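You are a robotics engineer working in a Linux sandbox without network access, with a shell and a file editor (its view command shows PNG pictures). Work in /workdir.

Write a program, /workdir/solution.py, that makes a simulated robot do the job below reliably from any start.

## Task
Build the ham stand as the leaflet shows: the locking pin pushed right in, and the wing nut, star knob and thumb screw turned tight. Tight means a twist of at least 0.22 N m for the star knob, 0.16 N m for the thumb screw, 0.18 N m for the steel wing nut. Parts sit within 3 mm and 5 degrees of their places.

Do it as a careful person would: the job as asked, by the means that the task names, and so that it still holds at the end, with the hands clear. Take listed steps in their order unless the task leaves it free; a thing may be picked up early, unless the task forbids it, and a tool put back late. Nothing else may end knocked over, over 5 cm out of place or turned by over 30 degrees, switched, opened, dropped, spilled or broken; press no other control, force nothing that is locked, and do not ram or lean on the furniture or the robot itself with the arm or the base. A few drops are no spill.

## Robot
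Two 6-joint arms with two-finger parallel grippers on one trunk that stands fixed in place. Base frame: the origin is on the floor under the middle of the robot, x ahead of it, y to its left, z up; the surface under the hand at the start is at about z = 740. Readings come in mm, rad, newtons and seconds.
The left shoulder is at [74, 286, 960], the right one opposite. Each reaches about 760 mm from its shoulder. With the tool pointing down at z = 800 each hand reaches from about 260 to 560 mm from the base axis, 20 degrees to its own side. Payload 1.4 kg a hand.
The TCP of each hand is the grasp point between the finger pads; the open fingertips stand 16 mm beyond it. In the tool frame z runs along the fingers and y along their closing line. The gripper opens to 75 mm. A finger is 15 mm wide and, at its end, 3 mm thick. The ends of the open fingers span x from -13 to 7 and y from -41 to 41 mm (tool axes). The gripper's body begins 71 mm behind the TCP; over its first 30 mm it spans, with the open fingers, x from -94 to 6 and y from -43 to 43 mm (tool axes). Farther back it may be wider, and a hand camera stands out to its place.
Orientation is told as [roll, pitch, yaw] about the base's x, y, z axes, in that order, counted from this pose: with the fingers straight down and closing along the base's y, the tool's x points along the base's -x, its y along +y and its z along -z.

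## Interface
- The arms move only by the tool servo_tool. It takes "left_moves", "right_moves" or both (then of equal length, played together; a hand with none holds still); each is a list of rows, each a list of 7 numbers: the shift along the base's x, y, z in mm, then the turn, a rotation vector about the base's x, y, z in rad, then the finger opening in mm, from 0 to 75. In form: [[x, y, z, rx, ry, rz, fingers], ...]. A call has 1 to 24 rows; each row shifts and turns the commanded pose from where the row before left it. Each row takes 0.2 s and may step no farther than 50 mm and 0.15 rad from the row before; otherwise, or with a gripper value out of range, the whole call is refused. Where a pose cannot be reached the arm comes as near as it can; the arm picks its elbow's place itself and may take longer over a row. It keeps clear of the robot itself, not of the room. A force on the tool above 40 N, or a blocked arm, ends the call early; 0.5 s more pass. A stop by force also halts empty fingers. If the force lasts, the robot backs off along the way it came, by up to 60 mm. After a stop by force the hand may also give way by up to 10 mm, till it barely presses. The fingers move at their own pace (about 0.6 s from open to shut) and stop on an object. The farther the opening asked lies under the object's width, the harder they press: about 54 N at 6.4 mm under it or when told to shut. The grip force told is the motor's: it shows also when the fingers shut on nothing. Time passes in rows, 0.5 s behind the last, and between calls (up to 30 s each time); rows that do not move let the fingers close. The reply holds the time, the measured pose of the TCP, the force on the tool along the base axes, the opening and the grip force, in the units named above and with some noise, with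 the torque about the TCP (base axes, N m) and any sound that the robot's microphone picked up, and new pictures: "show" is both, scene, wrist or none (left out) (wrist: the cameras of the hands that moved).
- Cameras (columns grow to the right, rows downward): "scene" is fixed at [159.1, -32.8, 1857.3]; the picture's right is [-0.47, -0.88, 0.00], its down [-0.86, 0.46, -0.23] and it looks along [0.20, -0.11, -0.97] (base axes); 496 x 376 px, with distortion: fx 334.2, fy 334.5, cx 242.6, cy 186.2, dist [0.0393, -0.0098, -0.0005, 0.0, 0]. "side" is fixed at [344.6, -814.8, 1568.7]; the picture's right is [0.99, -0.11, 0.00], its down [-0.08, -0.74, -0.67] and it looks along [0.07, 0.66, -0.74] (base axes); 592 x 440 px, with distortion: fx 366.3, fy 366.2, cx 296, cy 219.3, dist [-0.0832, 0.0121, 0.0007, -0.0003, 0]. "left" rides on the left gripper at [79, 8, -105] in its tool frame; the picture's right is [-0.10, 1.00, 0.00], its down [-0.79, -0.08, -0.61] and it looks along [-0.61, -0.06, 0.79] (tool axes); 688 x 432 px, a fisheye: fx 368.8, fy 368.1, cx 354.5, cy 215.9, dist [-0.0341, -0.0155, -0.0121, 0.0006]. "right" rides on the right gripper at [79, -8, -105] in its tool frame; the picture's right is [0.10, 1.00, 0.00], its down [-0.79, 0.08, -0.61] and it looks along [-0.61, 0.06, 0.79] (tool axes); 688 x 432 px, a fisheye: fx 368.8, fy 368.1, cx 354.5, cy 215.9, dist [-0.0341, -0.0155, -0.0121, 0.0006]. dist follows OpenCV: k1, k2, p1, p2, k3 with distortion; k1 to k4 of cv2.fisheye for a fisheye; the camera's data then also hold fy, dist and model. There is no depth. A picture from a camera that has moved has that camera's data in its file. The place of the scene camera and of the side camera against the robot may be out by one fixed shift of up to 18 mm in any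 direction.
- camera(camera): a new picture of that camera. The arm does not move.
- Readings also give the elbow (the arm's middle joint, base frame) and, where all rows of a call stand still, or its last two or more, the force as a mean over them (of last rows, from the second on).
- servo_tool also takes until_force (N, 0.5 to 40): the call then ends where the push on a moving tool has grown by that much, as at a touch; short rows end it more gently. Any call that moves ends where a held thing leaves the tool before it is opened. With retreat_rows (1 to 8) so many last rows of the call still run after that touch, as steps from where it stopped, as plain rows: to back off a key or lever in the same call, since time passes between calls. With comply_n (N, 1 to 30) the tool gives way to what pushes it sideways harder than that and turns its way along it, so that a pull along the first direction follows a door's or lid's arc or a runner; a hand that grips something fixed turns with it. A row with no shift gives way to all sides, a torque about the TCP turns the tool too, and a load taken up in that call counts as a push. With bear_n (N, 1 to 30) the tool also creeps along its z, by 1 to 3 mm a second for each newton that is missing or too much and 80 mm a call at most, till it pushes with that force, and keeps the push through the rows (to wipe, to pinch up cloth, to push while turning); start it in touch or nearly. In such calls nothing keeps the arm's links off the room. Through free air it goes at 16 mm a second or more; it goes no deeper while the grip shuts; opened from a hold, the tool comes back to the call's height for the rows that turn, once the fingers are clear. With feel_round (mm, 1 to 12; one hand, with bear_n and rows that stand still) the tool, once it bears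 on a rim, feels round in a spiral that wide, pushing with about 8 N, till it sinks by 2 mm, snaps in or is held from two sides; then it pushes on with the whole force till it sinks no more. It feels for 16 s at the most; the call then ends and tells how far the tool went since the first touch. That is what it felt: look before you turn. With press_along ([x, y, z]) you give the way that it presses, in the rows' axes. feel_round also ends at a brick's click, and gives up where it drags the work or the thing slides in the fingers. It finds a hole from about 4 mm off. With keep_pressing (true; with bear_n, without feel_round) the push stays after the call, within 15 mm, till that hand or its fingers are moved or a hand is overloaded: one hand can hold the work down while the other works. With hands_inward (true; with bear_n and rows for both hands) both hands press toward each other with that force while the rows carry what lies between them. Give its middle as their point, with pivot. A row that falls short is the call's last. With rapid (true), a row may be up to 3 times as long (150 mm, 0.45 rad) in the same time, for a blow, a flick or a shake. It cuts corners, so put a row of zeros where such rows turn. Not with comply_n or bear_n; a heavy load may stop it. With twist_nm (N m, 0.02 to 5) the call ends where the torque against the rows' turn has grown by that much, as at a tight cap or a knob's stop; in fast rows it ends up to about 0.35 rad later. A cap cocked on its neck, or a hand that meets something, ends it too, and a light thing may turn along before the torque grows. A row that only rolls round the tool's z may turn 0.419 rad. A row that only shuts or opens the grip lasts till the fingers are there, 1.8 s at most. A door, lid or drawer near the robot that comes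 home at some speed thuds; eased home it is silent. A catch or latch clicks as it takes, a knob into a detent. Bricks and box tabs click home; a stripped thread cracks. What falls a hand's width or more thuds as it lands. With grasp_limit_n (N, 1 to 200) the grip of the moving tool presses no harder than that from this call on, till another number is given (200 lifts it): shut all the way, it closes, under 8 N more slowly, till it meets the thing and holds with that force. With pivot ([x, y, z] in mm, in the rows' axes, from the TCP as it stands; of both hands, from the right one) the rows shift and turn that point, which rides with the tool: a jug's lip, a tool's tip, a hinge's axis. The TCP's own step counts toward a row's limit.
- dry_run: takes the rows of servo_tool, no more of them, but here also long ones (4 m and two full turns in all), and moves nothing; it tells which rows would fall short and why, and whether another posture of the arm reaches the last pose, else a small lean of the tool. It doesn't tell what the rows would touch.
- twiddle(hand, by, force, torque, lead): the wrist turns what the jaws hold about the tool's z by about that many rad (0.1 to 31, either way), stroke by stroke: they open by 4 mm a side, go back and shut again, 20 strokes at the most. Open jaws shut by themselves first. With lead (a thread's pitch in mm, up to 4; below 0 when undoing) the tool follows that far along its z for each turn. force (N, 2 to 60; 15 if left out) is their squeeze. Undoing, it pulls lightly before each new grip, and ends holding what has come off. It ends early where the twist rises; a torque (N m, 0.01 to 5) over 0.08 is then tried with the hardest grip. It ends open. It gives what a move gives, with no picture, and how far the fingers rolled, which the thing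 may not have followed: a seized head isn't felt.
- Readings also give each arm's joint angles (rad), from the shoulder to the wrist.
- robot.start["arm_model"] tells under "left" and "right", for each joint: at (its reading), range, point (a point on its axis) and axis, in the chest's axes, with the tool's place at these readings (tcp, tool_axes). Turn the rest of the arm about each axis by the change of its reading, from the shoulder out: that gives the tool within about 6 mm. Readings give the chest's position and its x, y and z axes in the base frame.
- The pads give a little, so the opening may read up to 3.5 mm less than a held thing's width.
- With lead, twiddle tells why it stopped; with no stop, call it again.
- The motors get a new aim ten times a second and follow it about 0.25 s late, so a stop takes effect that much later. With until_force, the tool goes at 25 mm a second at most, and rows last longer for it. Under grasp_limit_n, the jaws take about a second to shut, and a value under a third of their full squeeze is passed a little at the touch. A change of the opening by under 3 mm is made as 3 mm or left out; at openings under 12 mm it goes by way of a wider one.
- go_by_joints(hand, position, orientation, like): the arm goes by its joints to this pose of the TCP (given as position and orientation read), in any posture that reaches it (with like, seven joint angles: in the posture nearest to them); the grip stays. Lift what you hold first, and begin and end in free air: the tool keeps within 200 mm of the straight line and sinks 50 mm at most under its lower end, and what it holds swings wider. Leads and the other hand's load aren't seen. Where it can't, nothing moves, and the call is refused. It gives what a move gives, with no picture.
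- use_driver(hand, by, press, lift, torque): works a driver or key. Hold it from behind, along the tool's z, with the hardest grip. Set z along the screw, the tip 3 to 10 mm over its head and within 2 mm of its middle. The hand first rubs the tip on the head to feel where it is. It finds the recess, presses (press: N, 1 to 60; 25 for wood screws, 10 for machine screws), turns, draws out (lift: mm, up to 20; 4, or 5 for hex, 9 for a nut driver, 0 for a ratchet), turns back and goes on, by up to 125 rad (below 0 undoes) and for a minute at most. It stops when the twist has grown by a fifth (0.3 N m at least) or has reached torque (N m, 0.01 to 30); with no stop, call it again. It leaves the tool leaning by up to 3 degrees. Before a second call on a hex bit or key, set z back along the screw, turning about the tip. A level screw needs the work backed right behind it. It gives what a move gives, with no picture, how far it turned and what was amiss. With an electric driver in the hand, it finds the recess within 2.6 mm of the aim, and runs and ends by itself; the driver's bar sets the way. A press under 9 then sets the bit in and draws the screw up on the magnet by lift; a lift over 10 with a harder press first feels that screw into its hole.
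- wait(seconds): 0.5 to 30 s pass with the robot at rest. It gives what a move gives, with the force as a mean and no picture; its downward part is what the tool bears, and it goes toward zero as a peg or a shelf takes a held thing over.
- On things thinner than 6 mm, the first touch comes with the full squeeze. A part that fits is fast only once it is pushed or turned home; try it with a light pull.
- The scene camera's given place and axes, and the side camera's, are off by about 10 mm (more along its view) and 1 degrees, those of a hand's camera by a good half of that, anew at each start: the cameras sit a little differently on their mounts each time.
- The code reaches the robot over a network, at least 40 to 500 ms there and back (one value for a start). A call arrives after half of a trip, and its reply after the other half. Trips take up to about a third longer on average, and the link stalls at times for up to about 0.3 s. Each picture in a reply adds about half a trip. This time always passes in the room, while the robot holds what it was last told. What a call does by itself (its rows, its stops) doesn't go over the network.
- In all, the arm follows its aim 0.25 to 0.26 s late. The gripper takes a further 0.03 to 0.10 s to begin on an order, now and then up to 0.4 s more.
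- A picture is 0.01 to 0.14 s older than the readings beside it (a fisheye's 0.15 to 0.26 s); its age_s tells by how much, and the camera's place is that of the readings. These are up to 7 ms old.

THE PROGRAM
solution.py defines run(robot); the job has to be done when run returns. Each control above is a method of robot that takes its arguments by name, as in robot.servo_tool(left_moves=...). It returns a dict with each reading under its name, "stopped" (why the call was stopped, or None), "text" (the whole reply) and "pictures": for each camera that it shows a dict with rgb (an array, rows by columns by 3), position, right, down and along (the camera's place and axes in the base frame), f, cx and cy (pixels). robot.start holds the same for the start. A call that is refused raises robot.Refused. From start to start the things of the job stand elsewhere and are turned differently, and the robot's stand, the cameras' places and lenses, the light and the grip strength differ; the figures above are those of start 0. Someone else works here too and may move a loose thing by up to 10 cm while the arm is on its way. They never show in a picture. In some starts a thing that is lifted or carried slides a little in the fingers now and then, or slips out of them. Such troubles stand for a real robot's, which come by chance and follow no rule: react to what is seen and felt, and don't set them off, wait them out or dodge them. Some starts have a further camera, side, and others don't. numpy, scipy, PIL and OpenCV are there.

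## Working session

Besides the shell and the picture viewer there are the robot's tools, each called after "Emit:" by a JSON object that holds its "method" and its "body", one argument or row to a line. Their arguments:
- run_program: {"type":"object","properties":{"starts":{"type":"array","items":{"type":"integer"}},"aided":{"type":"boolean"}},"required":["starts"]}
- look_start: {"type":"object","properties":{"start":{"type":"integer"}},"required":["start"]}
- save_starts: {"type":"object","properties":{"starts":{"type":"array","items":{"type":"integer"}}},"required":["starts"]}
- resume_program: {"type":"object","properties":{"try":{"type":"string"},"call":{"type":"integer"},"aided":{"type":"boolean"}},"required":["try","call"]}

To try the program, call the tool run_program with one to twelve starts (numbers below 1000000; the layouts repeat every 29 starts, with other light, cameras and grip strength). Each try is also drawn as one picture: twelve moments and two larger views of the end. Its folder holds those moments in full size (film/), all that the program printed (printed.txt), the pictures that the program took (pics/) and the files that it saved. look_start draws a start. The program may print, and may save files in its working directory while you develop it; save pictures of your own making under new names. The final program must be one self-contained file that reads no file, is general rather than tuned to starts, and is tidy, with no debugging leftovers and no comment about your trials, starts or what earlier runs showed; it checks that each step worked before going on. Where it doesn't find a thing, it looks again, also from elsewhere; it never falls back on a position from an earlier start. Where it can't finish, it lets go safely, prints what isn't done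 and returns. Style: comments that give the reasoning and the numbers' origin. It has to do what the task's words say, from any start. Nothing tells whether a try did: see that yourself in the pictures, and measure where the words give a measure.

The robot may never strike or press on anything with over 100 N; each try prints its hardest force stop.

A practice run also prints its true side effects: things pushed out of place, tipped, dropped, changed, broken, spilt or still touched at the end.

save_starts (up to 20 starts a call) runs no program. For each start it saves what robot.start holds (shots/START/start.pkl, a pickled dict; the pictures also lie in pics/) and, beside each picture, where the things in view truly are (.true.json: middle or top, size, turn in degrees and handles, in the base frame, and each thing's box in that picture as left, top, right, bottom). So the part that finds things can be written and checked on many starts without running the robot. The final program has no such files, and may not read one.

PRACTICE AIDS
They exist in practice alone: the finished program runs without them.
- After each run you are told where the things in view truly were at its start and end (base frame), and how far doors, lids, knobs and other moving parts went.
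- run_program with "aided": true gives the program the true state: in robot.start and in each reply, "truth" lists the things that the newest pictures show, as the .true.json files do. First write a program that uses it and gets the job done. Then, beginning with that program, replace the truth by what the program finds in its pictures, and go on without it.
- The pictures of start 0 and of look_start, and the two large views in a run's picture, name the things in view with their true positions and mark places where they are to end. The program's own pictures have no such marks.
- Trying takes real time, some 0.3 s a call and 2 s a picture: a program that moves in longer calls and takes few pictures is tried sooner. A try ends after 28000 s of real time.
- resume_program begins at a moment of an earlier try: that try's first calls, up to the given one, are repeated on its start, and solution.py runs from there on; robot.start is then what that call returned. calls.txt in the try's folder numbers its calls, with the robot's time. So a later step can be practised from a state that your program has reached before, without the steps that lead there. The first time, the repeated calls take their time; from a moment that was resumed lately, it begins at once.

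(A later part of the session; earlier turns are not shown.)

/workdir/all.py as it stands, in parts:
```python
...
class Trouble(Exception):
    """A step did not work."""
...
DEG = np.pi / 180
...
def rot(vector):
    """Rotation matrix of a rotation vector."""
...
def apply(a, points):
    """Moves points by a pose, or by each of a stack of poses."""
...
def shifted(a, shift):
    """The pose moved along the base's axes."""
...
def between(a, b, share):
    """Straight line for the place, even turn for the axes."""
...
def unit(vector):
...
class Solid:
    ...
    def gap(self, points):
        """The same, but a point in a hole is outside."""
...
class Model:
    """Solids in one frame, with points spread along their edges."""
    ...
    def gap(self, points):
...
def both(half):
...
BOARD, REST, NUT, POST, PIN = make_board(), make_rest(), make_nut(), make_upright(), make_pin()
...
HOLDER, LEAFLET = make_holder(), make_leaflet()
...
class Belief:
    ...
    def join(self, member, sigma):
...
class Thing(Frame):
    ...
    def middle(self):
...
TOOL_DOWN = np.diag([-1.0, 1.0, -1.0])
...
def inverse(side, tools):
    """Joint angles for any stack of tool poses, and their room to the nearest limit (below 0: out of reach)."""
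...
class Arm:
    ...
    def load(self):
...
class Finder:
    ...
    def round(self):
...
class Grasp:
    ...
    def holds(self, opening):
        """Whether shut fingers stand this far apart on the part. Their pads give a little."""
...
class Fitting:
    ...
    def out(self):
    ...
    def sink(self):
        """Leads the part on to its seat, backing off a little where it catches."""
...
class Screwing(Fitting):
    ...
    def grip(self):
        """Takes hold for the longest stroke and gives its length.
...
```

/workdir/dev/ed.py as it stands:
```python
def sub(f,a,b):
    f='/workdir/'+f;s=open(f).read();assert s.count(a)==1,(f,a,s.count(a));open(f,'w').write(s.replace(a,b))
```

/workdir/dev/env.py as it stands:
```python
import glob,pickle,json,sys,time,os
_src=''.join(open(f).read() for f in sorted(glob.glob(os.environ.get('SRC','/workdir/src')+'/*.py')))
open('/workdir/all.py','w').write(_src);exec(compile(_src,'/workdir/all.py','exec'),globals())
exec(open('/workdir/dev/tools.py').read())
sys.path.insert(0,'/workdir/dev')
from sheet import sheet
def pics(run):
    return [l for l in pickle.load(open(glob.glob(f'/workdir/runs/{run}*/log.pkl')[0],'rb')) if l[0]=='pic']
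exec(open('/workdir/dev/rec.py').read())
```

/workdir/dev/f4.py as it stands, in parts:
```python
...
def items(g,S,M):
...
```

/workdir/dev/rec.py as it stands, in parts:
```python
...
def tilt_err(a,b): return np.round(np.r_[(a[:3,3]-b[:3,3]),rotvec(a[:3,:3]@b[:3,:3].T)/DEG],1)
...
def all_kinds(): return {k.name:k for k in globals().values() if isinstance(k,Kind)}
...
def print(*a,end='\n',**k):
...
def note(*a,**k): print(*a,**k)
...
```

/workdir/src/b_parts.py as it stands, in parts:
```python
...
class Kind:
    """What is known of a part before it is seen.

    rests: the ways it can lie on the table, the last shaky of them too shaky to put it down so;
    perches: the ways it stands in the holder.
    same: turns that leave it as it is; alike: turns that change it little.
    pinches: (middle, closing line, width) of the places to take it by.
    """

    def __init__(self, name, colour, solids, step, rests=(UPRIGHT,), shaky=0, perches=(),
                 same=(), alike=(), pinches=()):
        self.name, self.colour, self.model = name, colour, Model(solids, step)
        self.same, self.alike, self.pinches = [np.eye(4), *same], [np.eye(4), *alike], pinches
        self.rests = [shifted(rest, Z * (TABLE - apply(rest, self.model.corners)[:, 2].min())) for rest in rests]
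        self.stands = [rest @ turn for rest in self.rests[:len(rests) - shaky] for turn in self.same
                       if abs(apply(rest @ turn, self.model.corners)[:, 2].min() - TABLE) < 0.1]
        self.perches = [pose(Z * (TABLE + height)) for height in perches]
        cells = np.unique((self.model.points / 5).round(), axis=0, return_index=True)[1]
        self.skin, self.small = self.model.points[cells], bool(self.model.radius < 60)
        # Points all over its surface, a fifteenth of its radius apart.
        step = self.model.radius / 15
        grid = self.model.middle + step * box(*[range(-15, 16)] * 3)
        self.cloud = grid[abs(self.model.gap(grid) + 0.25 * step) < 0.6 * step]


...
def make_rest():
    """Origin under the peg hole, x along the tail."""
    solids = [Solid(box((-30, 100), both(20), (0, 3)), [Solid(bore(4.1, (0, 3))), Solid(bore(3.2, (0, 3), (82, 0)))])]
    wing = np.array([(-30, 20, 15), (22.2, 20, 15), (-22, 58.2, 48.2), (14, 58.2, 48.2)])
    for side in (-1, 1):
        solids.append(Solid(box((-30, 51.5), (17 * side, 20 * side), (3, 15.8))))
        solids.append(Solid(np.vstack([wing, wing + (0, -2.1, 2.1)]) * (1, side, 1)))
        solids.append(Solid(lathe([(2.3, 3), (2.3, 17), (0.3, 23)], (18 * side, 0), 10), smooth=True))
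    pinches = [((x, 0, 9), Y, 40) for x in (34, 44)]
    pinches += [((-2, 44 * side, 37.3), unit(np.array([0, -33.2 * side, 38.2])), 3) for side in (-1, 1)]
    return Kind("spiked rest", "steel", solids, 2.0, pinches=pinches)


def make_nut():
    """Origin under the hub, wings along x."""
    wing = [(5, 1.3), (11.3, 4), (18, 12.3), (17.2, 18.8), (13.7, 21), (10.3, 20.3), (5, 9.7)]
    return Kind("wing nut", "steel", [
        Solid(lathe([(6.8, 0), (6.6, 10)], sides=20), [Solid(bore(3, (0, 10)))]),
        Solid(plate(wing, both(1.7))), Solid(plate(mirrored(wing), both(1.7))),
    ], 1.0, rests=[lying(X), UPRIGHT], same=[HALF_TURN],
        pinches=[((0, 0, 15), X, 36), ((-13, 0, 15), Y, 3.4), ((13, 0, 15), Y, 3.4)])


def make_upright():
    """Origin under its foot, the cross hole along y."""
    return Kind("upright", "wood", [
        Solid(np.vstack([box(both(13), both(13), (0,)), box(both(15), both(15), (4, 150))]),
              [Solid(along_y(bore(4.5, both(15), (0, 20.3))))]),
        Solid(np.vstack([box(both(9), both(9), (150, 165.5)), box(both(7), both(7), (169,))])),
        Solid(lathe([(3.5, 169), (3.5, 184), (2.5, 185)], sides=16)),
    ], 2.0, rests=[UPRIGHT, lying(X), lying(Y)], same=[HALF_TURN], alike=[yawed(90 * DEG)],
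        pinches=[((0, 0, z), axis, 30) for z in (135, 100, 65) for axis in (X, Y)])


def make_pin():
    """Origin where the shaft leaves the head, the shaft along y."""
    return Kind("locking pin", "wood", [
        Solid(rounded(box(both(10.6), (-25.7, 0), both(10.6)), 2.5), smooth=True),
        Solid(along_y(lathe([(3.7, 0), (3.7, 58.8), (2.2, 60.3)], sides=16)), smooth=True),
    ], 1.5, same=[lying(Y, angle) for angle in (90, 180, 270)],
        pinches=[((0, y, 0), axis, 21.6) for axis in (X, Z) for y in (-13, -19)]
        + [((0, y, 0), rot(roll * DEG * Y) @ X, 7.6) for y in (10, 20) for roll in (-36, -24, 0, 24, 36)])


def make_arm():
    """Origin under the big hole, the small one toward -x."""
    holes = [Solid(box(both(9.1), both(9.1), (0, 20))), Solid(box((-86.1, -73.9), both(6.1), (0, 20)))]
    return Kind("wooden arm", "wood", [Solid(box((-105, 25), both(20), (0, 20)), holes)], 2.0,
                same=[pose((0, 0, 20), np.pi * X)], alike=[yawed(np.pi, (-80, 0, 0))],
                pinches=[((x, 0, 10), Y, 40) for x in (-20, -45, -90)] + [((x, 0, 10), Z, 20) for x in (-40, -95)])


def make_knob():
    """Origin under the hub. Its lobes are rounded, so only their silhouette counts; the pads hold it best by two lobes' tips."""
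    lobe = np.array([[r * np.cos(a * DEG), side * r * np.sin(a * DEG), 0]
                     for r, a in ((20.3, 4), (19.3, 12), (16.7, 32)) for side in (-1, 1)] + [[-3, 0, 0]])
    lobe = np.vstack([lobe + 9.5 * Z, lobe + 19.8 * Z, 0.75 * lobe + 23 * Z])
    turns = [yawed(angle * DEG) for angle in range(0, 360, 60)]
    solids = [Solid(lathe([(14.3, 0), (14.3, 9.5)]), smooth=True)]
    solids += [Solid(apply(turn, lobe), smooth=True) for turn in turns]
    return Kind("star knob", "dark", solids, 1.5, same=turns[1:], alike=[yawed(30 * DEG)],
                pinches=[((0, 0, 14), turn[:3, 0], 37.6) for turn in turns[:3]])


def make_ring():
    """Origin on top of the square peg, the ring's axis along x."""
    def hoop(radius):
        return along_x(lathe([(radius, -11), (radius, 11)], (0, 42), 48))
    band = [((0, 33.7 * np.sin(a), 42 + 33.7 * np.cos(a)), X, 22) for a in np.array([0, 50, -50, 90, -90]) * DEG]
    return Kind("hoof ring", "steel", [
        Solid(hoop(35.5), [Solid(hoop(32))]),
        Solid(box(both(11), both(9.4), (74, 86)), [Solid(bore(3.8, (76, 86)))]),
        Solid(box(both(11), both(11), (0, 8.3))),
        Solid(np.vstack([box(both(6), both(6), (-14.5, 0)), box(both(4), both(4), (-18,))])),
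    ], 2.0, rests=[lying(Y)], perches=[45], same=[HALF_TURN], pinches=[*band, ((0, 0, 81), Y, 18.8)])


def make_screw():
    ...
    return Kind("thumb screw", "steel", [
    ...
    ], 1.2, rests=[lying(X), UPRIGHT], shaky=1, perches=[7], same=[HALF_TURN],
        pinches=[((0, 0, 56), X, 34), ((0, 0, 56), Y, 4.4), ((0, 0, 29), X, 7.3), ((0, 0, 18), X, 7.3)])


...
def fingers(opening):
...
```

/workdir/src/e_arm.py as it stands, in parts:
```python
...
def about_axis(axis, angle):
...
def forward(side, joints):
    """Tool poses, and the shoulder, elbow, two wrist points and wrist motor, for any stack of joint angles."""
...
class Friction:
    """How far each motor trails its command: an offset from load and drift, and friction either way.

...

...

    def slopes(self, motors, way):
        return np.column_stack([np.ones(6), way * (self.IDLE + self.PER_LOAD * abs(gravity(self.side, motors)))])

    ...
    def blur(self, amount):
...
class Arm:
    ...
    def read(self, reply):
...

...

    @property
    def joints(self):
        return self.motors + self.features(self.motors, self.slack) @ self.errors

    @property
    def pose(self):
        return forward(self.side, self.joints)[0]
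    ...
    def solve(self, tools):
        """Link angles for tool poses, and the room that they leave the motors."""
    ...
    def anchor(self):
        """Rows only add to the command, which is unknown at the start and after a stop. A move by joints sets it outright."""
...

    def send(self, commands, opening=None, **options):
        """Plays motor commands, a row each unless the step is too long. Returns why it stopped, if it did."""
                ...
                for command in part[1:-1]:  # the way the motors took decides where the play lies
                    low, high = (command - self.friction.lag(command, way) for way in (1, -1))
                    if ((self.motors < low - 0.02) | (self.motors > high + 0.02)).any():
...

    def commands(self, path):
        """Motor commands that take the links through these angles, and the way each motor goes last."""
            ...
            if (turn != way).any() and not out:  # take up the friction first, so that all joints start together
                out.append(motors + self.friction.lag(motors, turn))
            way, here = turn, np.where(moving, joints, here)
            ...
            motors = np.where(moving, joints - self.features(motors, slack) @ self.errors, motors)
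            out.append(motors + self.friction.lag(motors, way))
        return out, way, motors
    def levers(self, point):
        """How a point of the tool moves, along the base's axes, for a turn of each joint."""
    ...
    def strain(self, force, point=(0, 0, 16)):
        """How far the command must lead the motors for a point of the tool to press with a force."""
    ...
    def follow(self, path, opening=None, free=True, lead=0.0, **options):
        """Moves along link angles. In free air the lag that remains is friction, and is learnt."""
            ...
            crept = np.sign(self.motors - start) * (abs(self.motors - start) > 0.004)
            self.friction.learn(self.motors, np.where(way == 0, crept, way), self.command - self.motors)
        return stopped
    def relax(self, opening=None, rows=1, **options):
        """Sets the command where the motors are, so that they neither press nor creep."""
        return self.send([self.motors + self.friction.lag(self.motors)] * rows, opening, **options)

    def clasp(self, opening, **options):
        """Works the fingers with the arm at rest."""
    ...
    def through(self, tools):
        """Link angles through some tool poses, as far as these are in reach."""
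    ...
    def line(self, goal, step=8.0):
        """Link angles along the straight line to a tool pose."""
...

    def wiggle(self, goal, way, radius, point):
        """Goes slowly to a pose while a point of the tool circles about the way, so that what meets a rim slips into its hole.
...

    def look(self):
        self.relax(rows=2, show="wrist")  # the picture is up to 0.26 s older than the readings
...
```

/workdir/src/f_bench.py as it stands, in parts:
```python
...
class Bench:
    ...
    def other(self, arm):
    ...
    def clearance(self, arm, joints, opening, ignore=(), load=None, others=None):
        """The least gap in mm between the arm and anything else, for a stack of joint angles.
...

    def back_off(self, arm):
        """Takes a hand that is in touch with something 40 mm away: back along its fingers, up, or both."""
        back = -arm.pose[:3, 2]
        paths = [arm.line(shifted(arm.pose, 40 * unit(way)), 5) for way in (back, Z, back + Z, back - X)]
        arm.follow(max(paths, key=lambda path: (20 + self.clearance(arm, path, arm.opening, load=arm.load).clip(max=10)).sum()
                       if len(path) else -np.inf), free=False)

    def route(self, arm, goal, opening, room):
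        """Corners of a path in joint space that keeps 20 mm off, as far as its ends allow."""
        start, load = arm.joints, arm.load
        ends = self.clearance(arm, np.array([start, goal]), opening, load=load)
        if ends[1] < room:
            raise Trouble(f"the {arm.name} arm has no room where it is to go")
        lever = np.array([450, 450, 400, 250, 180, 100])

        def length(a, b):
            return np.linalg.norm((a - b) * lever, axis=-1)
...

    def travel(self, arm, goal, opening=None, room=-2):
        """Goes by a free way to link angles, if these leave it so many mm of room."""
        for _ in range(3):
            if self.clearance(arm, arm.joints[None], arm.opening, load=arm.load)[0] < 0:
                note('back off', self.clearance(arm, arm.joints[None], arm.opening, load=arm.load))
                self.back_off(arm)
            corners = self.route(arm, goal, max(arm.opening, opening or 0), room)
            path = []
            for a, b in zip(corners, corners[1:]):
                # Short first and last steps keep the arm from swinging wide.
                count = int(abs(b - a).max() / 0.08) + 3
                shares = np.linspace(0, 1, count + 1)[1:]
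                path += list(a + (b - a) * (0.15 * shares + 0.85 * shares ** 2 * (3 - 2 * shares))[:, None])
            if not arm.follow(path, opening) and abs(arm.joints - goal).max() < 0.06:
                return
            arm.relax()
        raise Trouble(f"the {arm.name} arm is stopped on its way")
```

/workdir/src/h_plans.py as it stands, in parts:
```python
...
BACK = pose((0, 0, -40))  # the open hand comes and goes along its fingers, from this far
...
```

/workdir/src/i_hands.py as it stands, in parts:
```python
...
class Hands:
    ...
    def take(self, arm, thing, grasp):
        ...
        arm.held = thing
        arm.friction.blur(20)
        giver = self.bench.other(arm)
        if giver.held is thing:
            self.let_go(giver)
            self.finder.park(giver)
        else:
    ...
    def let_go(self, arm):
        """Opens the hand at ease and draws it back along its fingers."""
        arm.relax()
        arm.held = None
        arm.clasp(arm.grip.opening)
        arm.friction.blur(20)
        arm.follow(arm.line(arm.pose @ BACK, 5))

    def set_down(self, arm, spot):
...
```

```bash
cd /workdir/dev; python - <<'E'
import pickle,glob,numpy as np,json
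for k in range(29):
    f=glob.glob(f'/workdir/shots/{k}/*.true.json')+glob.glob(f'/workdir/shots/{k}/pics/*.true.json')
    T={}
    for g in f:
        d=json.load(open(g))
        for t in (d if isinstance(d,list) else d.get('things',[])): T[t['name']]=t
    print(k,' '.join(f"{n.split()[-1]}{tuple(int(x) for x in T[n]['centre'][:2])}" for n in ('stand board','thumb screw','steel wing nut','spiked rest','upright','pine holder','locking pin','star knob','wooden arm') if n in T).replace(', ',','))
L=pickle.load(open('/workdir/runs/065_start5/rec.pkl','rb'))
print([(i,t['centre']) for i,(n,kw,r) in enumerate(L[:200]) for t in r.get('truth',[]) if t['name']=='thumb screw'][::6])
E
grep -v "^stroke" ../runs/065_start17/log.txt | cut -c1-200 | tail -42 | head -30
```

```text
0 board(494,-150) screw(579,156) nut(277,39) rest(343,300) upright(658,245) holder(535,215) pin(327,-160) knob(300,-295) arm(400,-533)
1 board(565,-37) screw(403,143) nut(373,-13) rest(446,319) upright(607,456) holder(633,290) pin(401,-278) knob(489,-432) arm(532,-366)
2 board(384,-56) screw(552,264) nut(238,-30) rest(311,329) upright(549,389) holder(456,267) pin(302,-347) knob(498,-411) arm(442,-303)
3 board(419,-87) screw(547,155) nut(295,-99) rest(297,373) upright(517,404) holder(442,264) pin(293,-328) knob(456,-363) arm(585,-402)
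4 board(510,-70) screw(642,63) nut(385,-8) rest(392,345) upright(735,275) holder(553,293) pin(362,-234) knob(420,-354) arm(548,-388)
5 board(485,-23) screw(629,115) nut(334,-4) rest(386,291) upright(320,187) holder(532,361) pin(363,-138) knob(385,-298) arm(510,-329)
6 board(410,30) screw(380,298) nut(282,225) rest(314,441) upright(621,469) holder(513,355) pin(261,-294) knob(375,-304) arm(461,-279)
7 board(478,-80) screw(401,215) nut(318,-50) rest(335,394) upright(607,240) holder(535,265) pin(301,-239) knob(484,-344) arm(364,-520)
8 board(367,-169) screw(567,116) nut(310,79) rest(293,285) upright(620,256) holder(460,245) pin(231,-319) knob(296,-451) arm(560,-487)
9 board(377,24) screw(527,310) nut(207,103) rest(317,464) upright(584,227) holder(496,409) pin(298,-244) knob(369,-324) arm(505,-262)
10 board(538,-127) screw(647,149) nut(397,15) rest(384,304) upright(758,255) holder(523,260) pin(354,-376) knob(590,-405) arm(379,-525)
11 board(561,24) screw(428,183) nut(327,123) rest(453,430) upright(385,266) pin(383,-129) knob(527,-292) arm(388,-223)
12 board(475,-35) screw(555,221) nut(243,-23) rest(298,359) upright(237,84) holder(481,362) pin(290,-179) knob(372,-282) arm(515,-466)
13 board(483,-39) screw(532,200) nut(312,-11) rest(366,333) upright(740,240) holder(541,326) pin(304,-95) knob(422,-320) arm(466,-438)
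14 board(520,-104) screw(352,133) nut(359,63) rest(457,343) upright(338,257) holder(660,282) pin(368,-237) knob(380,-427) arm(508,-425)
15 board(586,-65) screw(378,-45) nut(449,43) rest(375,326) upright(637,393) holder(536,299) pin(384,-188) knob(374,-280) arm(555,-343)
16 board(460,-20) screw(593,175) nut(310,6) rest(379,284) upright(410,450) holder(531,339) pin(419,-325) knob(492,-480) arm(557,-308)
17 board(508,-23) screw(313,167) nut(357,91) rest(325,320) upright(599,254) holder(509,333) pin(296,-251) knob(464,-340) arm(604,-312)
18 board(465,-157) screw(623,-68) nut(344,-83) rest(476,244) upright(589,44) holder(640,211) pin(384,-424) knob(460,-427) arm(479,-543)
19 board(337,-146) screw(517,185) nut(192,-62) rest(267,179) upright(561,379) holder(454,209) pin(182,-344) knob(288,-406) arm(443,-493)
20 board(474,-22) screw(628,201) nut(291,99) rest(353,296) upright(622,102) holder(510,368) pin(304,-347) knob(370,-406) arm(463,-449)
21 board(484,-108) screw(482,145) nut(285,145) rest(360,304) upright(727,254) holder(511,289) pin(361,-422) knob(435,-519) arm(584,-382)
22 board(427,-17) screw(482,307) nut(294,-6) rest(356,316) upright(608,82) holder(591,268) pin(272,-278) knob(362,-293) arm(598,-362)
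23 board(457,-8) screw(335,264) nut(266,110) rest(330,403) upright(573,246) holder(485,365) pin(245,-111) knob(323,-334) arm(482,-301)
24 board(460,-139) screw(457,180) nut(259,-61) rest(296,189) upright(561,145) holder(469,249) pin(305,-259) knob(310,-502) arm(457,-445)
25 board(465,-85) screw(468,243) nut(324,30) rest(285,181) upright(285,373) holder(583,271) pin(256,-240) knob(273,-369) arm(467,-483)
26 board(425,-153) screw(557,-21) nut(242,-82) rest(321,148) upright(408,313) holder(477,174) pin(260,-388) knob(477,-457) arm(366,-625)
27 board(465,-112) screw(655,97) nut(270,-8) rest(397,184) upright(274,139) holder(595,233) pin(316,-341) knob(485,-420) arm(340,-515)
28 board(415,-30) screw(602,52) nut(267,143) rest(387,386) upright(313,218) holder(560,355) pin(277,-283) knob(418,-362) arm(599,-166)
[(0, [629.0, 115.0, 748.0]), (6, [629.0, 115.0, 748.0]), (12, [629.0, 115.0, 748.0]), (18, [629.0, 115.0, 748.0]), (24, [629.0, 115.0, 748.0]), (30, [629.0, 115.0, 748.0]), (36, [629.0, 115.0, 748.0]), (42, [629.0, 115.0, 748.0]), (48, [629.0, 115.0, 748.0]), (54, [629.0, 115.0, 748.0]), (60, [629.0, 115.0, 748.0]), (66, [629.0, 115.0, 748.0]), (72, [629.0, 115.0, 748.0]), (78, [629.0, 115.0, 748.0]), (84, [629.0, 115.0, 748.0]), (90, [629.0, 115.0, 748.0]), (96, [629.0, 115.0, 748.0]), (102, [629.0, 115.0, 748.0]), (108, [629.0, 115.0, 748.0]), (114, [629.0, 115.0, 748.0]), (120, [629.0, 115.0, 748.0]), (126, [629.0, 115.0, 748.0]), (132, [629.0, 115.0, 748.0]), (138, [629.0, 115.0, 748.0]), (144, [629.0, 115.0, 748.0]), (150, [629.0, 115.0, 748.0]), (156, [629.0, 115.0, 748.0]), (162, [629.0, 115.0, 748.0]), (168, [629.0, 115.0, 748.0]), (174, [629.0, 115.0, 748.0]), (180, [629.0, 115.0, 748.0]), (186, [629.0, 115.0, 748.0]), (192, [629.0, 115.0, 748.0]), (198, [629.0, 115.0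, 748.0])]
confirm thumb screw 0 2 [-33.9]
confirm thumb screw 0 2 [-43.2]
[2591] TROUBLE the thumb screw is not found locate < attempt < build
== ck trouble10 call 2591
Trying again: the thumb screw is not found.
confirm board 1 2 [-27.6 -52.7]
confirm board 2 2 [ 236.1 -112.2]
confirm thumb screw 0 2 [-18.8]
confirm thumb screw 0 2 [-43.2]
confirm thumb screw 0 2 [-27.1]
confirm thumb screw 1 2 [-13.9]
confirm thumb screw 0 2 [-25.9]
confirm thumb screw 0 2 [-32.]
confirm thumb screw 0 2 [-30.8]
[2738] TROUBLE the thumb screw is not found locate < attempt < build
== ck trouble11 call 2738
Trying again: the thumb screw is not found.
confirm board 2 2 [49.9  4.3]
confirm thumb screw 0 2 [-31.]
confirm thumb screw 0 2 [-35.2]
confirm thumb screw 1 2 [-21.2]
confirm thumb screw 1 2 [-26.5]
confirm thumb screw 0 2 [-40.7]
[2880] TROUBLE the thumb screw is not found locate < attempt < build
== ck trouble12 call 2880
Trying again: the thumb screw is not found.
confirm board 1 2 [-7.6 29. ]
confirm board 2 2 [208.5 -12.6]
confirm thumb screw 0 2 [-35.5]
confirm thumb screw 0 2 [-29.2]
```

```bash
cd /workdir/dev; grep -n "TROUBLE\|STOP stopped.*force\|SHORT\|back off\|anchor" ../runs/065_start17/log.txt | cut -c1-220 | head -30; python w1.py 065_start17 board 1958 1972
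```

```text
16:  [138] STOP stopped in row 1 (left hand): the force on the tool passed its limit at 46 N (the readings are from after the stop); the commanded pose is now the mea
17:[140] TROUBLE the grip on the wing nut is 2.3 mm wide close_on < take < fetch < bring < fit < attempt < build
24:[189] TROUBLE the grip on the wing nut is 2.1 mm wide close_on < take < fetch < bring < fit < attempt < build
38:[328] TROUBLE the wing nut is not where it was close_on < take < fetch < bring < fit < attempt < build
50:[457] TROUBLE the wing nut is not found locate < attempt < build
61:[574] TROUBLE the wing nut is not found locate < attempt < build
70:[640] TROUBLE the wing nut is not where it was close_on < take < fetch < bring < fit < attempt < build
170:back off [-2.74]
236:[1970] TROUBLE the thumb screw is not where it was close_on < grip < stroke < finish < attempt < build
253:[2196] TROUBLE the thumb screw is not where it was close_on < take < fetch < bring < fit < attempt < build
264:[2315] TROUBLE the thumb screw is not found locate < attempt < build
275:[2443] TROUBLE the thumb screw is not found locate < attempt < build
288:[2591] TROUBLE the thumb screw is not found locate < attempt < build
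300:[2738] TROUBLE the thumb screw is not found locate < attempt < build
309:[2880] TROUBLE the thumb screw is not found locate < attempt < build
323:[3041] TROUBLE the thumb screw is not where it was close_on < take < fetch < bring < fit < attempt < build
1958 servo r 2 pic [ 478. -118. 1069.] op 50.1 [2. 1. 1.]  board in board [ 0. -0. 32.] yaw 0 tilt 0 foot [740.0, 804.0] 
1959 servo r 8     [ 502.  -89. 1049.] op 50.1 [-1. -1.  1.]  
1960 servo r 3     [ 504.  -91. 1050.] op 50.1 [ 0. -1.  1.]  
1961 servo r 2     [ 504.  -91. 1050.] op 32.9 [1. 1. 2.]  
1962 servo r 24     [ 498.  -81. 1045.] op 32.9 [-3. -4.  0.]  
1963 servo r 1     [ 497.  -82. 1045.] op 32.9 [-3. -4.  0.]  
1964 servo r 1     [ 498.  -83. 1046.] op 32.9 [-2. -3.  0.]  
1965 servo r 2     [ 497.  -84. 1046.] op 49.9 [-2. -2. -1.]  
1966 servo r 3     [ 494.  -83. 1042.] op 49.9 [-2. -4. -1.]  
1967 servo r 24     [ 246.   52. 1354.] op 32.9 [-1.  0. -4.]  
1968 servo r 24     [ 466. -100. 1185.] op 32.9 [4. 2. 0.]  
1969 servo r 12     [ 475. -119. 1050.] op 32.9 [ 3.  0. -2.]  
1970 servo r 2 pic [ 475. -119. 1049.] op 32.9 [ 2.  1. -2.]  board in board [ 0.  0. 32.] yaw 0 tilt 0 foot [740.0, 804.0] 
1971 servo r 22     [ 284. -383. 1024.] op 32.9 [ 2.  0. -1.]  
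```

```bash
cd /workdir; cp -r src old/src_ctx9a; cat > /tmp/e1.py <<'E'
import sys;sys.path.insert(0,'/workdir/dev')
from ed import sub
# --- wiggle
s=open('/workdir/src/e_arm.py').read()
a=s.index('    def wiggle(');b=s.index('    def look(')
s=s[:a]+'''    def nimble(self, point):
        """The joint turns that shift a point of the tool by a mm, as far as that goes without shoulder and elbow.

        Going to and fro under their load, these two would sink.
        """
        share = np.array([0.5, 0, 0, 1, 1, 1])
        slopes = self.levers(point) * share
        return np.linalg.solve(slopes @ slopes.T + 40 ** 2 * np.eye(3), slopes) * share

    def wiggle(self, goal, way, radius, point, press=0.0):
        """Goes slowly to a pose while a point of the tool circles about the way, so that what meets a rim slips into its hole.

        The point bears along the way as if told to go press mm farther. A goal that much deeper
        would not do: the wrist gives most, and as it swings back the point would skid off.
        """
        start, shares = self.pose, np.linspace(0, 1, 23)[1:]
        radii = radius * np.minimum(1, np.minimum(4 * shares, 8 * (1 - shares)))
        circles = about_axis(way, 20 * shares + np.random.uniform(0, 2 * np.pi)) @ unit(np.cross(way, (1, 2, 3))) * radii[:, None]
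        lead = self.strain(way, point)
        turns = circles @ self.nimble(point) + np.outer(np.minimum(6 * shares, 1), lead * press / (way @ self.levers(point) @ lead))
        path = self.through([between(start, goal, share) for share in shares])
        self.follow(path + turns[:len(path)], free=False)

'''+s[b:]
open('/workdir/src/e_arm.py','w').write(s)

# --- back_off / travel
s=open('/workdir/src/f_bench.py').read()
a=s.index('    def back_off(');b=s.index('    def route(')
s=s[:a]+'''    def back_off(self, arm):
        """Takes a hand 40 mm away from what it touches: back along its fingers if that is free and in reach, else aslant or up."""
        side, _, back = -arm.pose[:3, :3].T
        ways = [back] + [back * np.cos(a) + side * np.sin(a) for a in np.array([30, -30, 60, -60, 90, -90]) * DEG] + [back + Z, Z]
        best = -np.inf, []
        for way in ways:
            path = arm.line(shifted(arm.pose, 40 * unit(way)), 5)
            if len(path):
                gaps = self.clearance(arm, path, arm.opening, load=arm.load)
                best = max(best, (gaps.clip(max=2).sum() + 2 * min(gaps[-1], 12) + len(path), path), key=lambda entry: entry[0])
                if len(path) > 7 and gaps[-1] > 8 and gaps.min() > min(gaps[0], 0) - 1:
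                    break
        arm.friction.blur(5)
        arm.follow(best[1], free=False)

'''+s[b:]
a=s.index('    def travel(')
s=s[:a]+'''    def travel(self, arm, goal, opening=None, room=-2):
        """Goes by a free way to link angles, if these leave it so many mm of room."""
        def loose():  # nothing touches the fingers or stands between them
            openings = np.linspace(arm.opening, arm.opening if opening is None else opening, 4).round()
            return min(self.clearance(arm, arm.joints[None], width, load=arm.load)[0] for width in set(openings)) > 0

        for _ in range(3):
            if not loose():
                note('back off', self.clearance(arm, arm.joints[None], arm.opening, load=arm.load))
                self.back_off(arm)
            corners = self.route(arm, goal, max(arm.opening, opening or 0), room)
            path = []
            for a, b in zip(corners, corners[1:]):
                # Short first and last steps keep the arm from swinging wide.
                count = int(abs(b - a).max() / 0.08) + 3
                shares = np.linspace(0, 1, count + 1)[1:]
                path += list(a + (b - a) * (0.15 * shares + 0.85 * shares ** 2 * (3 - 2 * shares))[:, None])
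            stopped = arm.follow(path, opening if loose() else None)
            arrived = not stopped and abs(arm.joints - goal).max() < 0.06
            if not arrived or abs(arm.friction.offset).max() > 0.025:
                arm.recover()
            if arrived:
                if opening not in (None, arm.order):
                    arm.clasp(opening)
                return
        raise Trouble(f"the {arm.name} arm is stopped on its way")
'''
open('/workdir/src/f_bench.py','w').write(s)
sub('src/e_arm.py','''    def slopes(self, motors, way):
        return np.column_stack''','''    @property
    def offset(self):
        return self.state[:, 0]

    def slopes(self, motors, way):
        return np.column_stack''')
sub('src/e_arm.py','''    def send(self''','''    def recover(self):
        """Near the end of its reach the command drifts from what the rows add up to; that was learnt as an offset."""
        note('recover', self.name, self.friction.offset.round(3))
        self.anchor()
        self.friction.offset[abs(self.friction.offset) > 0.012] = 0
        self.friction.blur(5)

    def send(self''')
E
python /tmp/e1.py; cd dev; cat > w13.py <<'E'
from env import *
for f in sorted(glob.glob('/workdir/runs/065_start*/ck_*.pkl')):
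    J=load(f,None)
    m=[abs(a.friction.state[:,0]).max() for a in J.bench.arms]
    if max(m)>.015: print(f[18:],*[(a.friction.state[:,0]*1000).round().astype(int) for a in J.bench.arms])
E
python w13.py | awk 'NR%3==0' | head -40
```

```text
start1/ck_trouble2.pkl [  2  -2 -15   8   7  -6] [ -3  -3 -11  11   4  -3]
start1/ck_trouble5.pkl [ -1   6 -26  14   6 -10] [ -2   6 -15   2  -5   6]
start10/ck_begin3.pkl [  0 -19  35 -28   8  -1] [-8 -3 -3  5 -2 -6]
start10/ck_placed0.pkl [ -4  -7   9 -15  -6  -9] [  1 -15  14  -3  -1   2]
start10/ck_trouble0.pkl [  0 -14  30 -31  -4  10] [  1  -5 -17  -8   3   1]
start11/ck_begin1.pkl [ -4   4 -22  10  -6 -15] [-6 -1 -3 -1 -2 -2]
start11/ck_hover5.pkl [-3  2 -1 -3 -2 -4] [  3 -17 -10  15  -7  11]
start11/ck_placed1.pkl [ -6   0  -3  10  -6 -16] [ 1  0 -5 -3  5  2]
start11/ck_placed4.pkl [-4 -3 -3  2 -3 -6] [  1 -10  -4  16  -7   2]
start11/ck_placed7.pkl [ 2 -6 -3  6 -1 -2] [ -2 -15  13 -18  -7  11]
start11/ck_trouble4.pkl [  2 -15  13   4   6   9] [-1 -2 -3  2 -5 -3]
start13/ck_trouble3.pkl [  4   0 -19   3   2  -2] [ 7  0 -6  0  3  6]
start13/ck_trouble6.pkl [  4   8 -19  13   5  -1] [ 5 -3 -6  4  3  6]
start14/ck_begin4.pkl [  6 -16  14   4  -8   3] [  1   5 -26  26  -2 -10]
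start14/ck_hover0.pkl [  0  -1 -39  16  -7   0] [-3 -2  1 -2 -1 -7]
start14/ck_hover4.pkl [  6 -16  14   4  -8   3] [ -5  12 -42  31  -3 -15]
start14/ck_hover7.pkl [  9 -21  12 -13  -2  16] [ -1 -10  -5  -3  -3   6]
start14/ck_placed4.pkl [  7  -3   2 -16   0  -4] [  3  12 -42  30  -2  -5]
start14/ck_placed7.pkl [ 14 -40  62 -77  -7  53] [ 2 -7  3  0 -1  1]
start14/ck_trouble4.pkl [ 11 -39  43  11   3  23] [   2   -3  -14  -61  104 -122]
start14/ck_trouble7.pkl [ 16 -22  66 -25   8  39] [-6 -6  2 -7 -9 -4]
start16/ck_hover0.pkl [  0 -23   1  -4   8   2] [  1   1 -10   6   2  -1]
start17/ck_begin0.pkl [-2 -4 -1 -3  0 -1] [ -1  -3  -3 -20  -2   4]
start17/ck_begin4.pkl [-10   7 -10   5  -1 -12] [ -1 -42  57 -28  12  22]
start17/ck_hover0.pkl [  1 -23   1 -11   3  -1] [ -1  -3  -3 -20  -2   4]
start17/ck_hover3.pkl [ -4 -13  11  -1  -2  -2] [ -3 -24  19   3  12  13]
start17/ck_hover6.pkl [ -2 -23 -16 -15  14   2] [-2  0 -3 -2  0 -2]
start17/ck_placed2.pkl [ -4 -17  11   4  -8   3] [ -3 -44  59 -14  10  15]
start17/ck_placed5.pkl [-6 -5 -7  2 -9 -4] [  8 -29  32  -2  14  24]
start17/ck_trouble0.pkl [  3  14   4 -70 -17  -3] [ 0 -6  0 -1  3  3]
start17/ck_trouble11.pkl [-27  -9   3  20  19 -11] [  0 -18  -6  16   0  -1]
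start17/ck_trouble2.pkl [ 5 13 -7  0 -1  7] [  1 -16   8   9  11   7]
start17/ck_trouble5.pkl [  9  17   7 -19   1  15] [ -3 -18  11   9   9   6]
start17/ck_trouble8.pkl [-12  -5  14  17  10  11] [ 1 -4 -6  2  2  1]
start20/ck_trouble3.pkl [ -4   0 -18  14   3  -4] [ 1 -5  2  0 -3  0]
start20/ck_trouble6.pkl [ -4   5 -25  17   3  -4] [ -2 -13  11  -5   0   0]
start4/ck_begin2.pkl [  4   5 -22  20   4  -4] [-2 -3  1  4  0 -1]
start4/ck_begin5.pkl [  2   4 -27  13   1  -9] [ 6 -9  8  2 -1  6]
start4/ck_hover2.pkl [ -1   0 -30  -8  -4 -13] [-2 -3  1  4  0 -1]
start4/ck_hover7.pkl [-15  -2 -18  29  -4 -23] [  0 -10  -9   1   6   3]
```

```bash
cd /workdir/dev; cat > w14.py <<'E'
from env import *
run=sys.argv[1];h=sys.argv[2];side=1 if h=='left' else -1
L=pickle.load(open(f'/workdir/runs/{run}/rec.pkl','rb'))
def mp(r): return pose(r[h+'_position'],Rotation.from_euler('xyz',r[h+'_orientation']).as_matrix()@TOOL_DOWN)
C=None;out=[];rowsn=0
for i,(n,kw,r) in enumerate(L):
    if n=='go_by_joints' and kw['hand']==h:
        C=[pose(kw['position'],Rotation.from_euler('xyz',kw['orientation']).as_matrix()@TOOL_DOWN) for _ in range(3)];rowsn=0;out.append((i,None))
    if n=='servo_tool' and h+'_moves' in kw and C:
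        for row in kw[h+'_moves']:
            row=np.array(row);rowsn+=1
            for c,(a,b) in zip(C,((9,9),(1,3),(2,4))):
                c[:3,3]+=row[:3].round(a);c[:3,:3]=rot(row[3:6].round(b))@c[:3,:3]
        out.append((i,[tilt_err(c,mp(r)) for c in C],len(kw[h+'_moves']),rowsn,inverse(side,C[0])[1],r['clock']-L[i-1][2]['clock']))
blk=[]
for o in out:
    if o[1] is None: print(o[0],'anchor');blk=[];continue
    blk.append(o)
    if len(blk)==int(sys.argv[3]):
        print(o[0],o[3],*[np.median([b[1][k] for b in blk],axis=0).round(1) for k in range(3)],'minroom %.2f'%min(b[4] for b in blk));blk=[]
E
python w14.py 065_start4 left 25 | uniq -f1 | head -50
```

```text
1 anchor
114 255 [ 0.9  0.   0.4 -0.2 -0.3  0. ] [ 0.8  0.2  0.6 -0.1 -0.4 -0.2] [ 0.9  0.   0.4 -0.2 -0.3  0. ] minroom 0.09
192 486 [ 1.5 -1.9 -0.1 -0.3 -0.1 -0.2] [ 0.8 -1.6 -0.2 -0.3 -0.3 -0.8] [ 1.5 -1.9 -0.2 -0.3 -0.1 -0.1] minroom 0.20
241 744 [ 1.3 -0.2  0.9 -0.2 -0.3 -0.2] [ 0.6  0.4  1.1 -0.4 -0.1 -0.3] [ 1.3 -0.2  0.9 -0.1 -0.2 -0.1] minroom 0.12
269 1024 [ 1.   0.   0.7  0.  -0.2 -0.2] [ 0.2  0.2  0.8 -0.1 -0.4 -0.1] [ 1.  -0.1  0.6  0.  -0.3 -0.1] minroom 0.16
317 1285 [ 0.1 -1.6  1.1 -0.1 -0.2 -0.3] [-0.3 -1.   0.3  0.  -0.6  0.1] [ 0.2 -1.6  1.  -0.1 -0.1 -0.2] minroom 0.11
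345 1541 [ 0.8 -1.6  1.5 -0.1 -0.3 -0.3] [ 0.2 -0.5  0.6  0.  -0.5  0.3] [ 0.8 -1.8  1.5 -0.1 -0.3 -0.2] minroom 0.17
803 1767 [ 0.1 -2.3  1.3  0.1 -0.3 -0.2] [-0.1 -0.7  0.1  0.1 -0.3  0.3] [ 0.2 -2.4  1.4  0.  -0.3 -0.2] minroom 0.10
828 1905 [-1.3 -2.4  3.6  0.  -0.2 -1.2] [-2.  -0.3  2.4 -0.1 -0.2 -0.8] [-1.3 -2.5  3.6  0.  -0.2 -1.1] minroom 0.01
853 2078 [ 0.7 -2.9  1.3  0.1  0.1 -1.8] [-0.5 -0.9 -0.2 -0.3 -0.2 -1.9] [ 0.7 -3.1  1.3  0.1  0.1 -1.7] minroom 0.20
881 2251 [ 1.  -2.4 -1.2  0.3 -0.3 -0.2] [-0.3 -0.7 -2.8  0.4 -0.4 -0.8] [ 1.  -2.7 -1.3  0.2 -0.3 -0.2] minroom 0.13
910 2393 [ 0.  -3.  17.4 -1.5 -2.1 -0.6] [-1.  -1.7 15.4 -1.8 -2.1 -1.1] [-0.1 -3.3 17.4 -1.5 -2.  -0.5] minroom 0.15
991 2704 [ 1.  -4.9  2.4 -0.9 -2.1 -0.4] [-0.3 -3.3  1.3 -1.3 -2.2 -0.8] [ 1.  -5.1  2.4 -1.  -2.  -0.3] minroom 0.24
1125 2836 [ 0.6 -1.6  5.7 -0.4 -0.8 -0.3] [-1.2  0.   4.4 -0.8 -0.7 -0.1] [ 0.5 -1.8  5.7 -0.4 -0.8 -0.2] minroom 0.26
1521 3075 [-1.5 -1.4  4.6 -0.4 -0.7 -0.5] [-3.   0.1  3.  -0.7 -1.5 -0.2] [-1.5 -1.6  4.5 -0.3 -0.7 -0.4] minroom 0.23
1548 3204 [-0.2  1.7  7.1  0.4 -0.6 -0.1] [-1.1  2.9  5.3  0.5 -1.7 -0.7] [-0.3  1.5  7.1  0.4 -0.6  0. ] minroom 0.08
1576 3346 [ 1.1  2.9 30.5 -2.6 -2.6  0.7] [ 0.2  3.6 29.  -2.7 -3.4  0.5] [ 1.   2.7 30.5 -2.7 -2.6  0.8] minroom 0.03
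1606 3538 [-1.7  0.6  7.5  0.1 -0.7 -0.4] [-3.1  1.8  5.6 -0.2 -1.4 -0.3] [-1.8  0.4  7.4  0.1 -0.6 -0.3] minroom 0.07
1663 3743 [-3.1  0.6  7.8 -0.1 -0.7 -0.7] [-4.5  1.5  5.8 -0.1 -1.3 -0.3] [-3.2  0.4  7.7 -0.1 -0.6 -0.7] minroom 0.17
```

```bash
cd /workdir/dev; cat > w15.py <<'E'
from env import *
K=all_kinds()
for k in K.values():
    if k in(BOARD,LEAFLET,HOLDER): continue
    lo,hi=k.model.corners.min(0),k.model.corners.max(0);P=np.random.uniform(lo,hi,(100000,3));ins=k.model.gap(P)<0
    k.vol=ins.mean()*np.prod(hi-lo)/1000;k.cm=P[ins].mean(0);print(k.name,round(k.vol,1),k.cm.round(),k.model.middle.round())
res={}
for f in sorted(glob.glob('/workdir/runs/065_start*/ck_hover*.pkl')):
    J=load(f,None);J0=load(f.replace('hover','begin'),None)
    for a,a0 in zip(J.bench.arms,J0.bench.arms):
        if a.held:
            p=apply(a.held.local,a.held.kind.cm);s=a.strain(Z,p);d=a.friction.state[:,0]-a0.friction.state[:,0]
            L=a.levers(p);res.setdefault(a.held.kind.name,[]).append(round((L@d)[2]/(L@s)[2],1))
for k,v in res.items(): print(k,v,np.median(v))
E
python w15.py
```

```text
spiked rest 35.3 [15.  1. 14.] [35.  0. 25.]
wing nut 2.1 [-0.  0.  8.] [ 0.  0. 10.]
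upright 139.3 [ 0.  0. 80.] [ 0.  0. 92.]
locking pin 13.6 [-0. -5.  0.] [ 0. 17.  0.]
wooden arm 94.6 [-42.  -0.  10.] [-40.   0.  10.]
star knob 20.1 [ 0. -0. 13.] [ 0.  0. 12.]
hoof ring 25.5 [-0.  0. 37.] [ 0.  0. 34.]
thumb screw 5.5 [-0. -0. 42.] [ 0.  0. 32.]
spiked rest [np.float64(2.2), np.float64(1.6), np.float64(0.7), np.float64(0.4), np.float64(1.7), np.float64(2.3), np.float64(2.3), np.float64(1.7), np.float64(0.5), np.float64(1.4)] 1.65
wing nut [np.float64(0.3), np.float64(-0.1), np.float64(0.6), np.float64(0.1), np.float64(0.7), np.float64(0.3), np.float64(-0.2), np.float64(0.9)] 0.3
upright [np.float64(0.5), np.float64(1.7), np.float64(0.8), np.float64(1.4), np.float64(1.1), np.float64(1.9)] 1.25
locking pin [np.float64(0.2), np.float64(-0.1), np.float64(0.3), np.float64(0.5), np.float64(-0.2), np.float64(0.1)] 0.15000000000000002
wooden arm [np.float64(1.0), np.float64(0.4), np.float64(0.8), np.float64(0.1), np.float64(1.1)] 0.8
star knob [np.float64(1.0), np.float64(1.0), np.float64(0.3), np.float64(-0.1), np.float64(-0.8)] 0.3
hoof ring [np.float64(2.7), np.float64(1.7), np.float64(2.8), np.float64(2.7), np.float64(2.6)] 2.7
thumb screw [np.float64(0.3), np.float64(0.6), np.float64(0.7), np.float64(0.7)] 0.6499999999999999
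```

```bash
cd /workdir; cat > /tmp/e2.py <<'E'
import sys;sys.path.insert(0,'/workdir/dev')
from ed import sub
E_='src/e_arm.py'
sub(E_,'''        self.anchor()
        self.friction.offset[abs(self.friction.offset) > 0.012] = 0
        self.friction.blur(5)
''','''        self.anchor()
        self.friction.offset[:] = 0
        self.friction.blur(5)
''')
sub(E_,'''        """Near the end of its reach the command drifts from what the rows add up to; that was learnt as an offset."""''',
'''        """Over thousands of rows the command drifts from what they add up to, and that is learnt as an offset. This clears both."""''')
sub(E_,'''    def commands(self, path):''','''    def sag(self, motors):
        """How far the command must lead the motors to carry what the hand holds."""
        if not self.held:
            return 0
        tools = forward(self.side, motors + np.vstack([np.zeros(6), 1e-5 * np.eye(6)]))[0]
        heights = apply(tools, [apply(self.held.local, self.held.model.middle)])[:, 0, 2] / 1000
        return self.held.kind.weight * (heights[1:] - heights[0]) / 1e-5 / self.STIFFNESS

    def lag(self, motors, way=np.zeros(6)):
        return self.friction.lag(motors, way) + self.sag(motors)

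    def commands(self, path):''')
sub(E_,"out.append(motors + self.friction.lag(motors, turn))","out.append(motors + self.lag(motors, turn))")
sub(E_,"out.append(motors + self.friction.lag(motors, way))","out.append(motors + self.lag(motors, way))")
sub(E_,"low, high = (command - self.friction.lag(command, way) for way in (1, -1))","low, high = (command - self.lag(command, way) for way in (1, -1))")
sub(E_,"np.where(way == 0, crept, way), self.command - self.motors)","np.where(way == 0, crept, way), self.command - self.motors - self.sag(self.motors))")
sub(E_,"[self.motors + self.friction.lag(self.motors)] * rows","[self.motors + self.lag(self.motors)] * rows")
sub(E_,"an offset from load and drift, and friction either way","an offset that drifts, and friction either way")
sub('src/f_bench.py',"if not arrived or abs(arm.friction.offset).max() > 0.025:","if not arrived or (abs(arm.friction.offset).max() > 0.025 and not arm.held):")
B='src/b_parts.py'
sub(B,'''    pinches: (middle, closing line, width) of the places to take it by.
''','''    pinches: (middle, closing line, width) of the places to take it by.
    weight: in N, from its volume; the arms' sag under it agrees.
''')
sub(B,'''same=(), alike=(), pinches=()):
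        self.name, self.colour, self.model = name, colour, Model(solids, step)''','''same=(), alike=(), pinches=(), weight=0.0):
        self.name, self.colour, self.model, self.weight = name, colour, Model(solids, step), weight''')
sub(B,'solids, 2.0, pinches=pinches)','solids, 2.0, pinches=pinches, weight=2.3)')
sub(B,'((13, 0, 15), Y, 3.4)])','((13, 0, 15), Y, 3.4)], weight=0.2)')
sub(B,'for axis in (X, Y)])\n\n\ndef make_pin','for axis in (X, Y)], weight=1.1)\n\n\ndef make_pin')
sub(B,'for roll in (-36, -24, 0, 24, 36)])','for roll in (-36, -24, 0, 24, 36)], weight=0.1)')
sub(B,'for x in (-40, -95)])','for x in (-40, -95)],\n                weight=0.75)')
sub(B,'for turn in turns[:3]])','for turn in turns[:3]], weight=0.3)')
sub(B,'((0, 0, 81), Y, 18.8)])','((0, 0, 81), Y, 18.8)], weight=2.2)')
sub(B,'((0, 0, 18), X, 7.3)])','((0, 0, 18), X, 7.3)], weight=0.45)')
H='src/i_hands.py'
sub(H,'''        arm.friction.blur(20)
        giver = self.bench.other(arm)
        if giver.held is thing:
            self.let_go(giver)
''','''        arm.friction.blur(8)
        giver = self.bench.other(arm)
        if giver.held is thing:
            arm.relax()
            self.let_go(giver)
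''')
sub(H,'''        """Opens the hand at ease and draws it back along its fingers."""
        arm.relax()
        arm.held = None
        arm.clasp(arm.grip.opening)
        arm.friction.blur(20)
        arm.follow(arm.line(arm.pose @ BACK, 5))
''','''        """Opens the hand at ease and draws it back."""
        arm.held = None
        arm.relax()
        arm.clasp(arm.grip.opening)
        self.bench.back_off(arm)
''')
E
python /tmp/e2.py; tail -n +19 dev/s2.txt | cut -c1-400
```

```text
18 60s [ 246.  758.    0. 2000.] ok 0.48 0.30 | ok 0.50 0.36 | ok 0.46 0.17 | ok 0.77 0.35 | ok 0.76 0.21 | ok 0.38 0.21 | ok 0.75 0.41 | ok 0.70 0.13 | ok 0.80 0.24
19 66s [ 146.  758.    0. 2000.] holder dy 0 (0.27 -0.23 720) (0.27 -0.24 719) (0.31 -0.30 692) (0.31 -0.30 694) | ok 0.71 0.43 | upright dy 0 (0.14 -0.12 849) (0.14 -0.12 849) (0.15 -0.14 830) (0.15 -0.15 831) | ok 0.68 0.29 | hoof ring dy 0 (0.50 -0.12 690) (0.54 -0.17 665) (0.51 -0.18 665) (0.48 -0.18 643) | spiked rest dy 0 (0.06 -0.27 559) (0.05 -0.27 575) | ok 0.57 0.39 | wing nut dy 0 (0.34
20 66s [ 241.  658.    0. 2000.] ok 0.47 0.31 | ok 0.71 0.19 | ok 0.36 0.16 | ok 0.71 0.39 | ok 0.70 0.14 | ok 0.36 0.13 | ok 0.73 0.20 | ok 0.70 0.20 | ok 0.71 0.12
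21 60s [ 226.  563.    0. 2000.] ok 0.51 0.41 | ok 0.68 0.42 | ok 0.36 0.32 | ok 0.70 0.43 | ok 0.77 0.28 | ok 0.39 0.26 | ok 0.72 0.36 | ok 0.76 0.31 | ok 0.63 0.24
22 63s [ 242.  662.    0. 2000.] ok 0.52 0.38 | ok 0.72 0.43 | ok 0.28 0.36 | ok 0.72 0.45 | ok 0.72 0.30 | ok 0.39 0.26 | ok 0.75 0.47 | ok 0.76 0.31 | ok 0.67 0.17
23 65s [ 186.  606.    0. 2000.] ok 0.51 0.42 | ok 0.75 0.33 | ok 0.28 0.33 | ok 0.77 0.20 | ok 0.77 0.29 | ok 0.35 0.29 | ok 0.71 0.32 | ok 0.73 0.29 | ok 0.66 0.20
24 70s [ 192.  752.    0. 2000.] ok 0.53 0.37 | ok 0.71 0.44 | ok 0.48 0.22 | ok 0.77 0.40 | ok 0.72 0.22 | ok 0.41 0.24 | ok 0.50 0.39 | ok 0.72 0.24 | ok 0.50 0.22
25 70s [ 190.  715.    0. 2000.] ok 0.51 0.29 | ok 0.60 0.26 | ok 0.53 0.23 | ok 0.80 0.20 | ok 0.72 0.19 | ok 0.39 0.20 | ok 0.47 0.26 | ok 0.77 0.19 | ok 0.73 0.18
26 74s [ 195.  801.    0. 2000.] ok 0.48 0.34 | ok 0.62 0.24 | ok 0.45 0.26 | ok 0.63 0.30 | ok 0.75 0.27 | ok 0.44 0.25 | ok 0.65 0.13 | ok 0.77 0.16 | ok 0.72 0.16
27 69s [ 242.  750.    0. 2000.] ok 0.51 0.31 | ok 0.70 0.36 | ok 0.54 0.25 | ok 0.68 0.43 | ok 0.73 0.17 | ok 0.40 0.16 | ok 0.69 0.34 | ok 0.77 0.19 | ok 0.69 0.13
28 59s [ 237.  125.    0. 2000.] ok 0.47 0.42 | wooden arm dy 0 (0.33 -0.26 499) (0.33 -0.26 500) (0.29 -0.23 485) (0.32 -0.27 507) | ok 0.58 0.32 | locking pin dy 0 (0.44 -0.05 331) (0.43 -0.05 331) (0.46 -0.16 282) (0.38 -0.10 330) | ok 0.73 0.22 | ok 0.38 0.25 | star knob dy 0 (0.44 -0.06 527) (0.44 -0.12 525) (0.37 -0.06 521) (0.37 -0.07 524) | ok 0.78 0.27 | ok 0.72 0.19

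real	16m40.416s
user	28m26.700s
sys	1m0.230s
```

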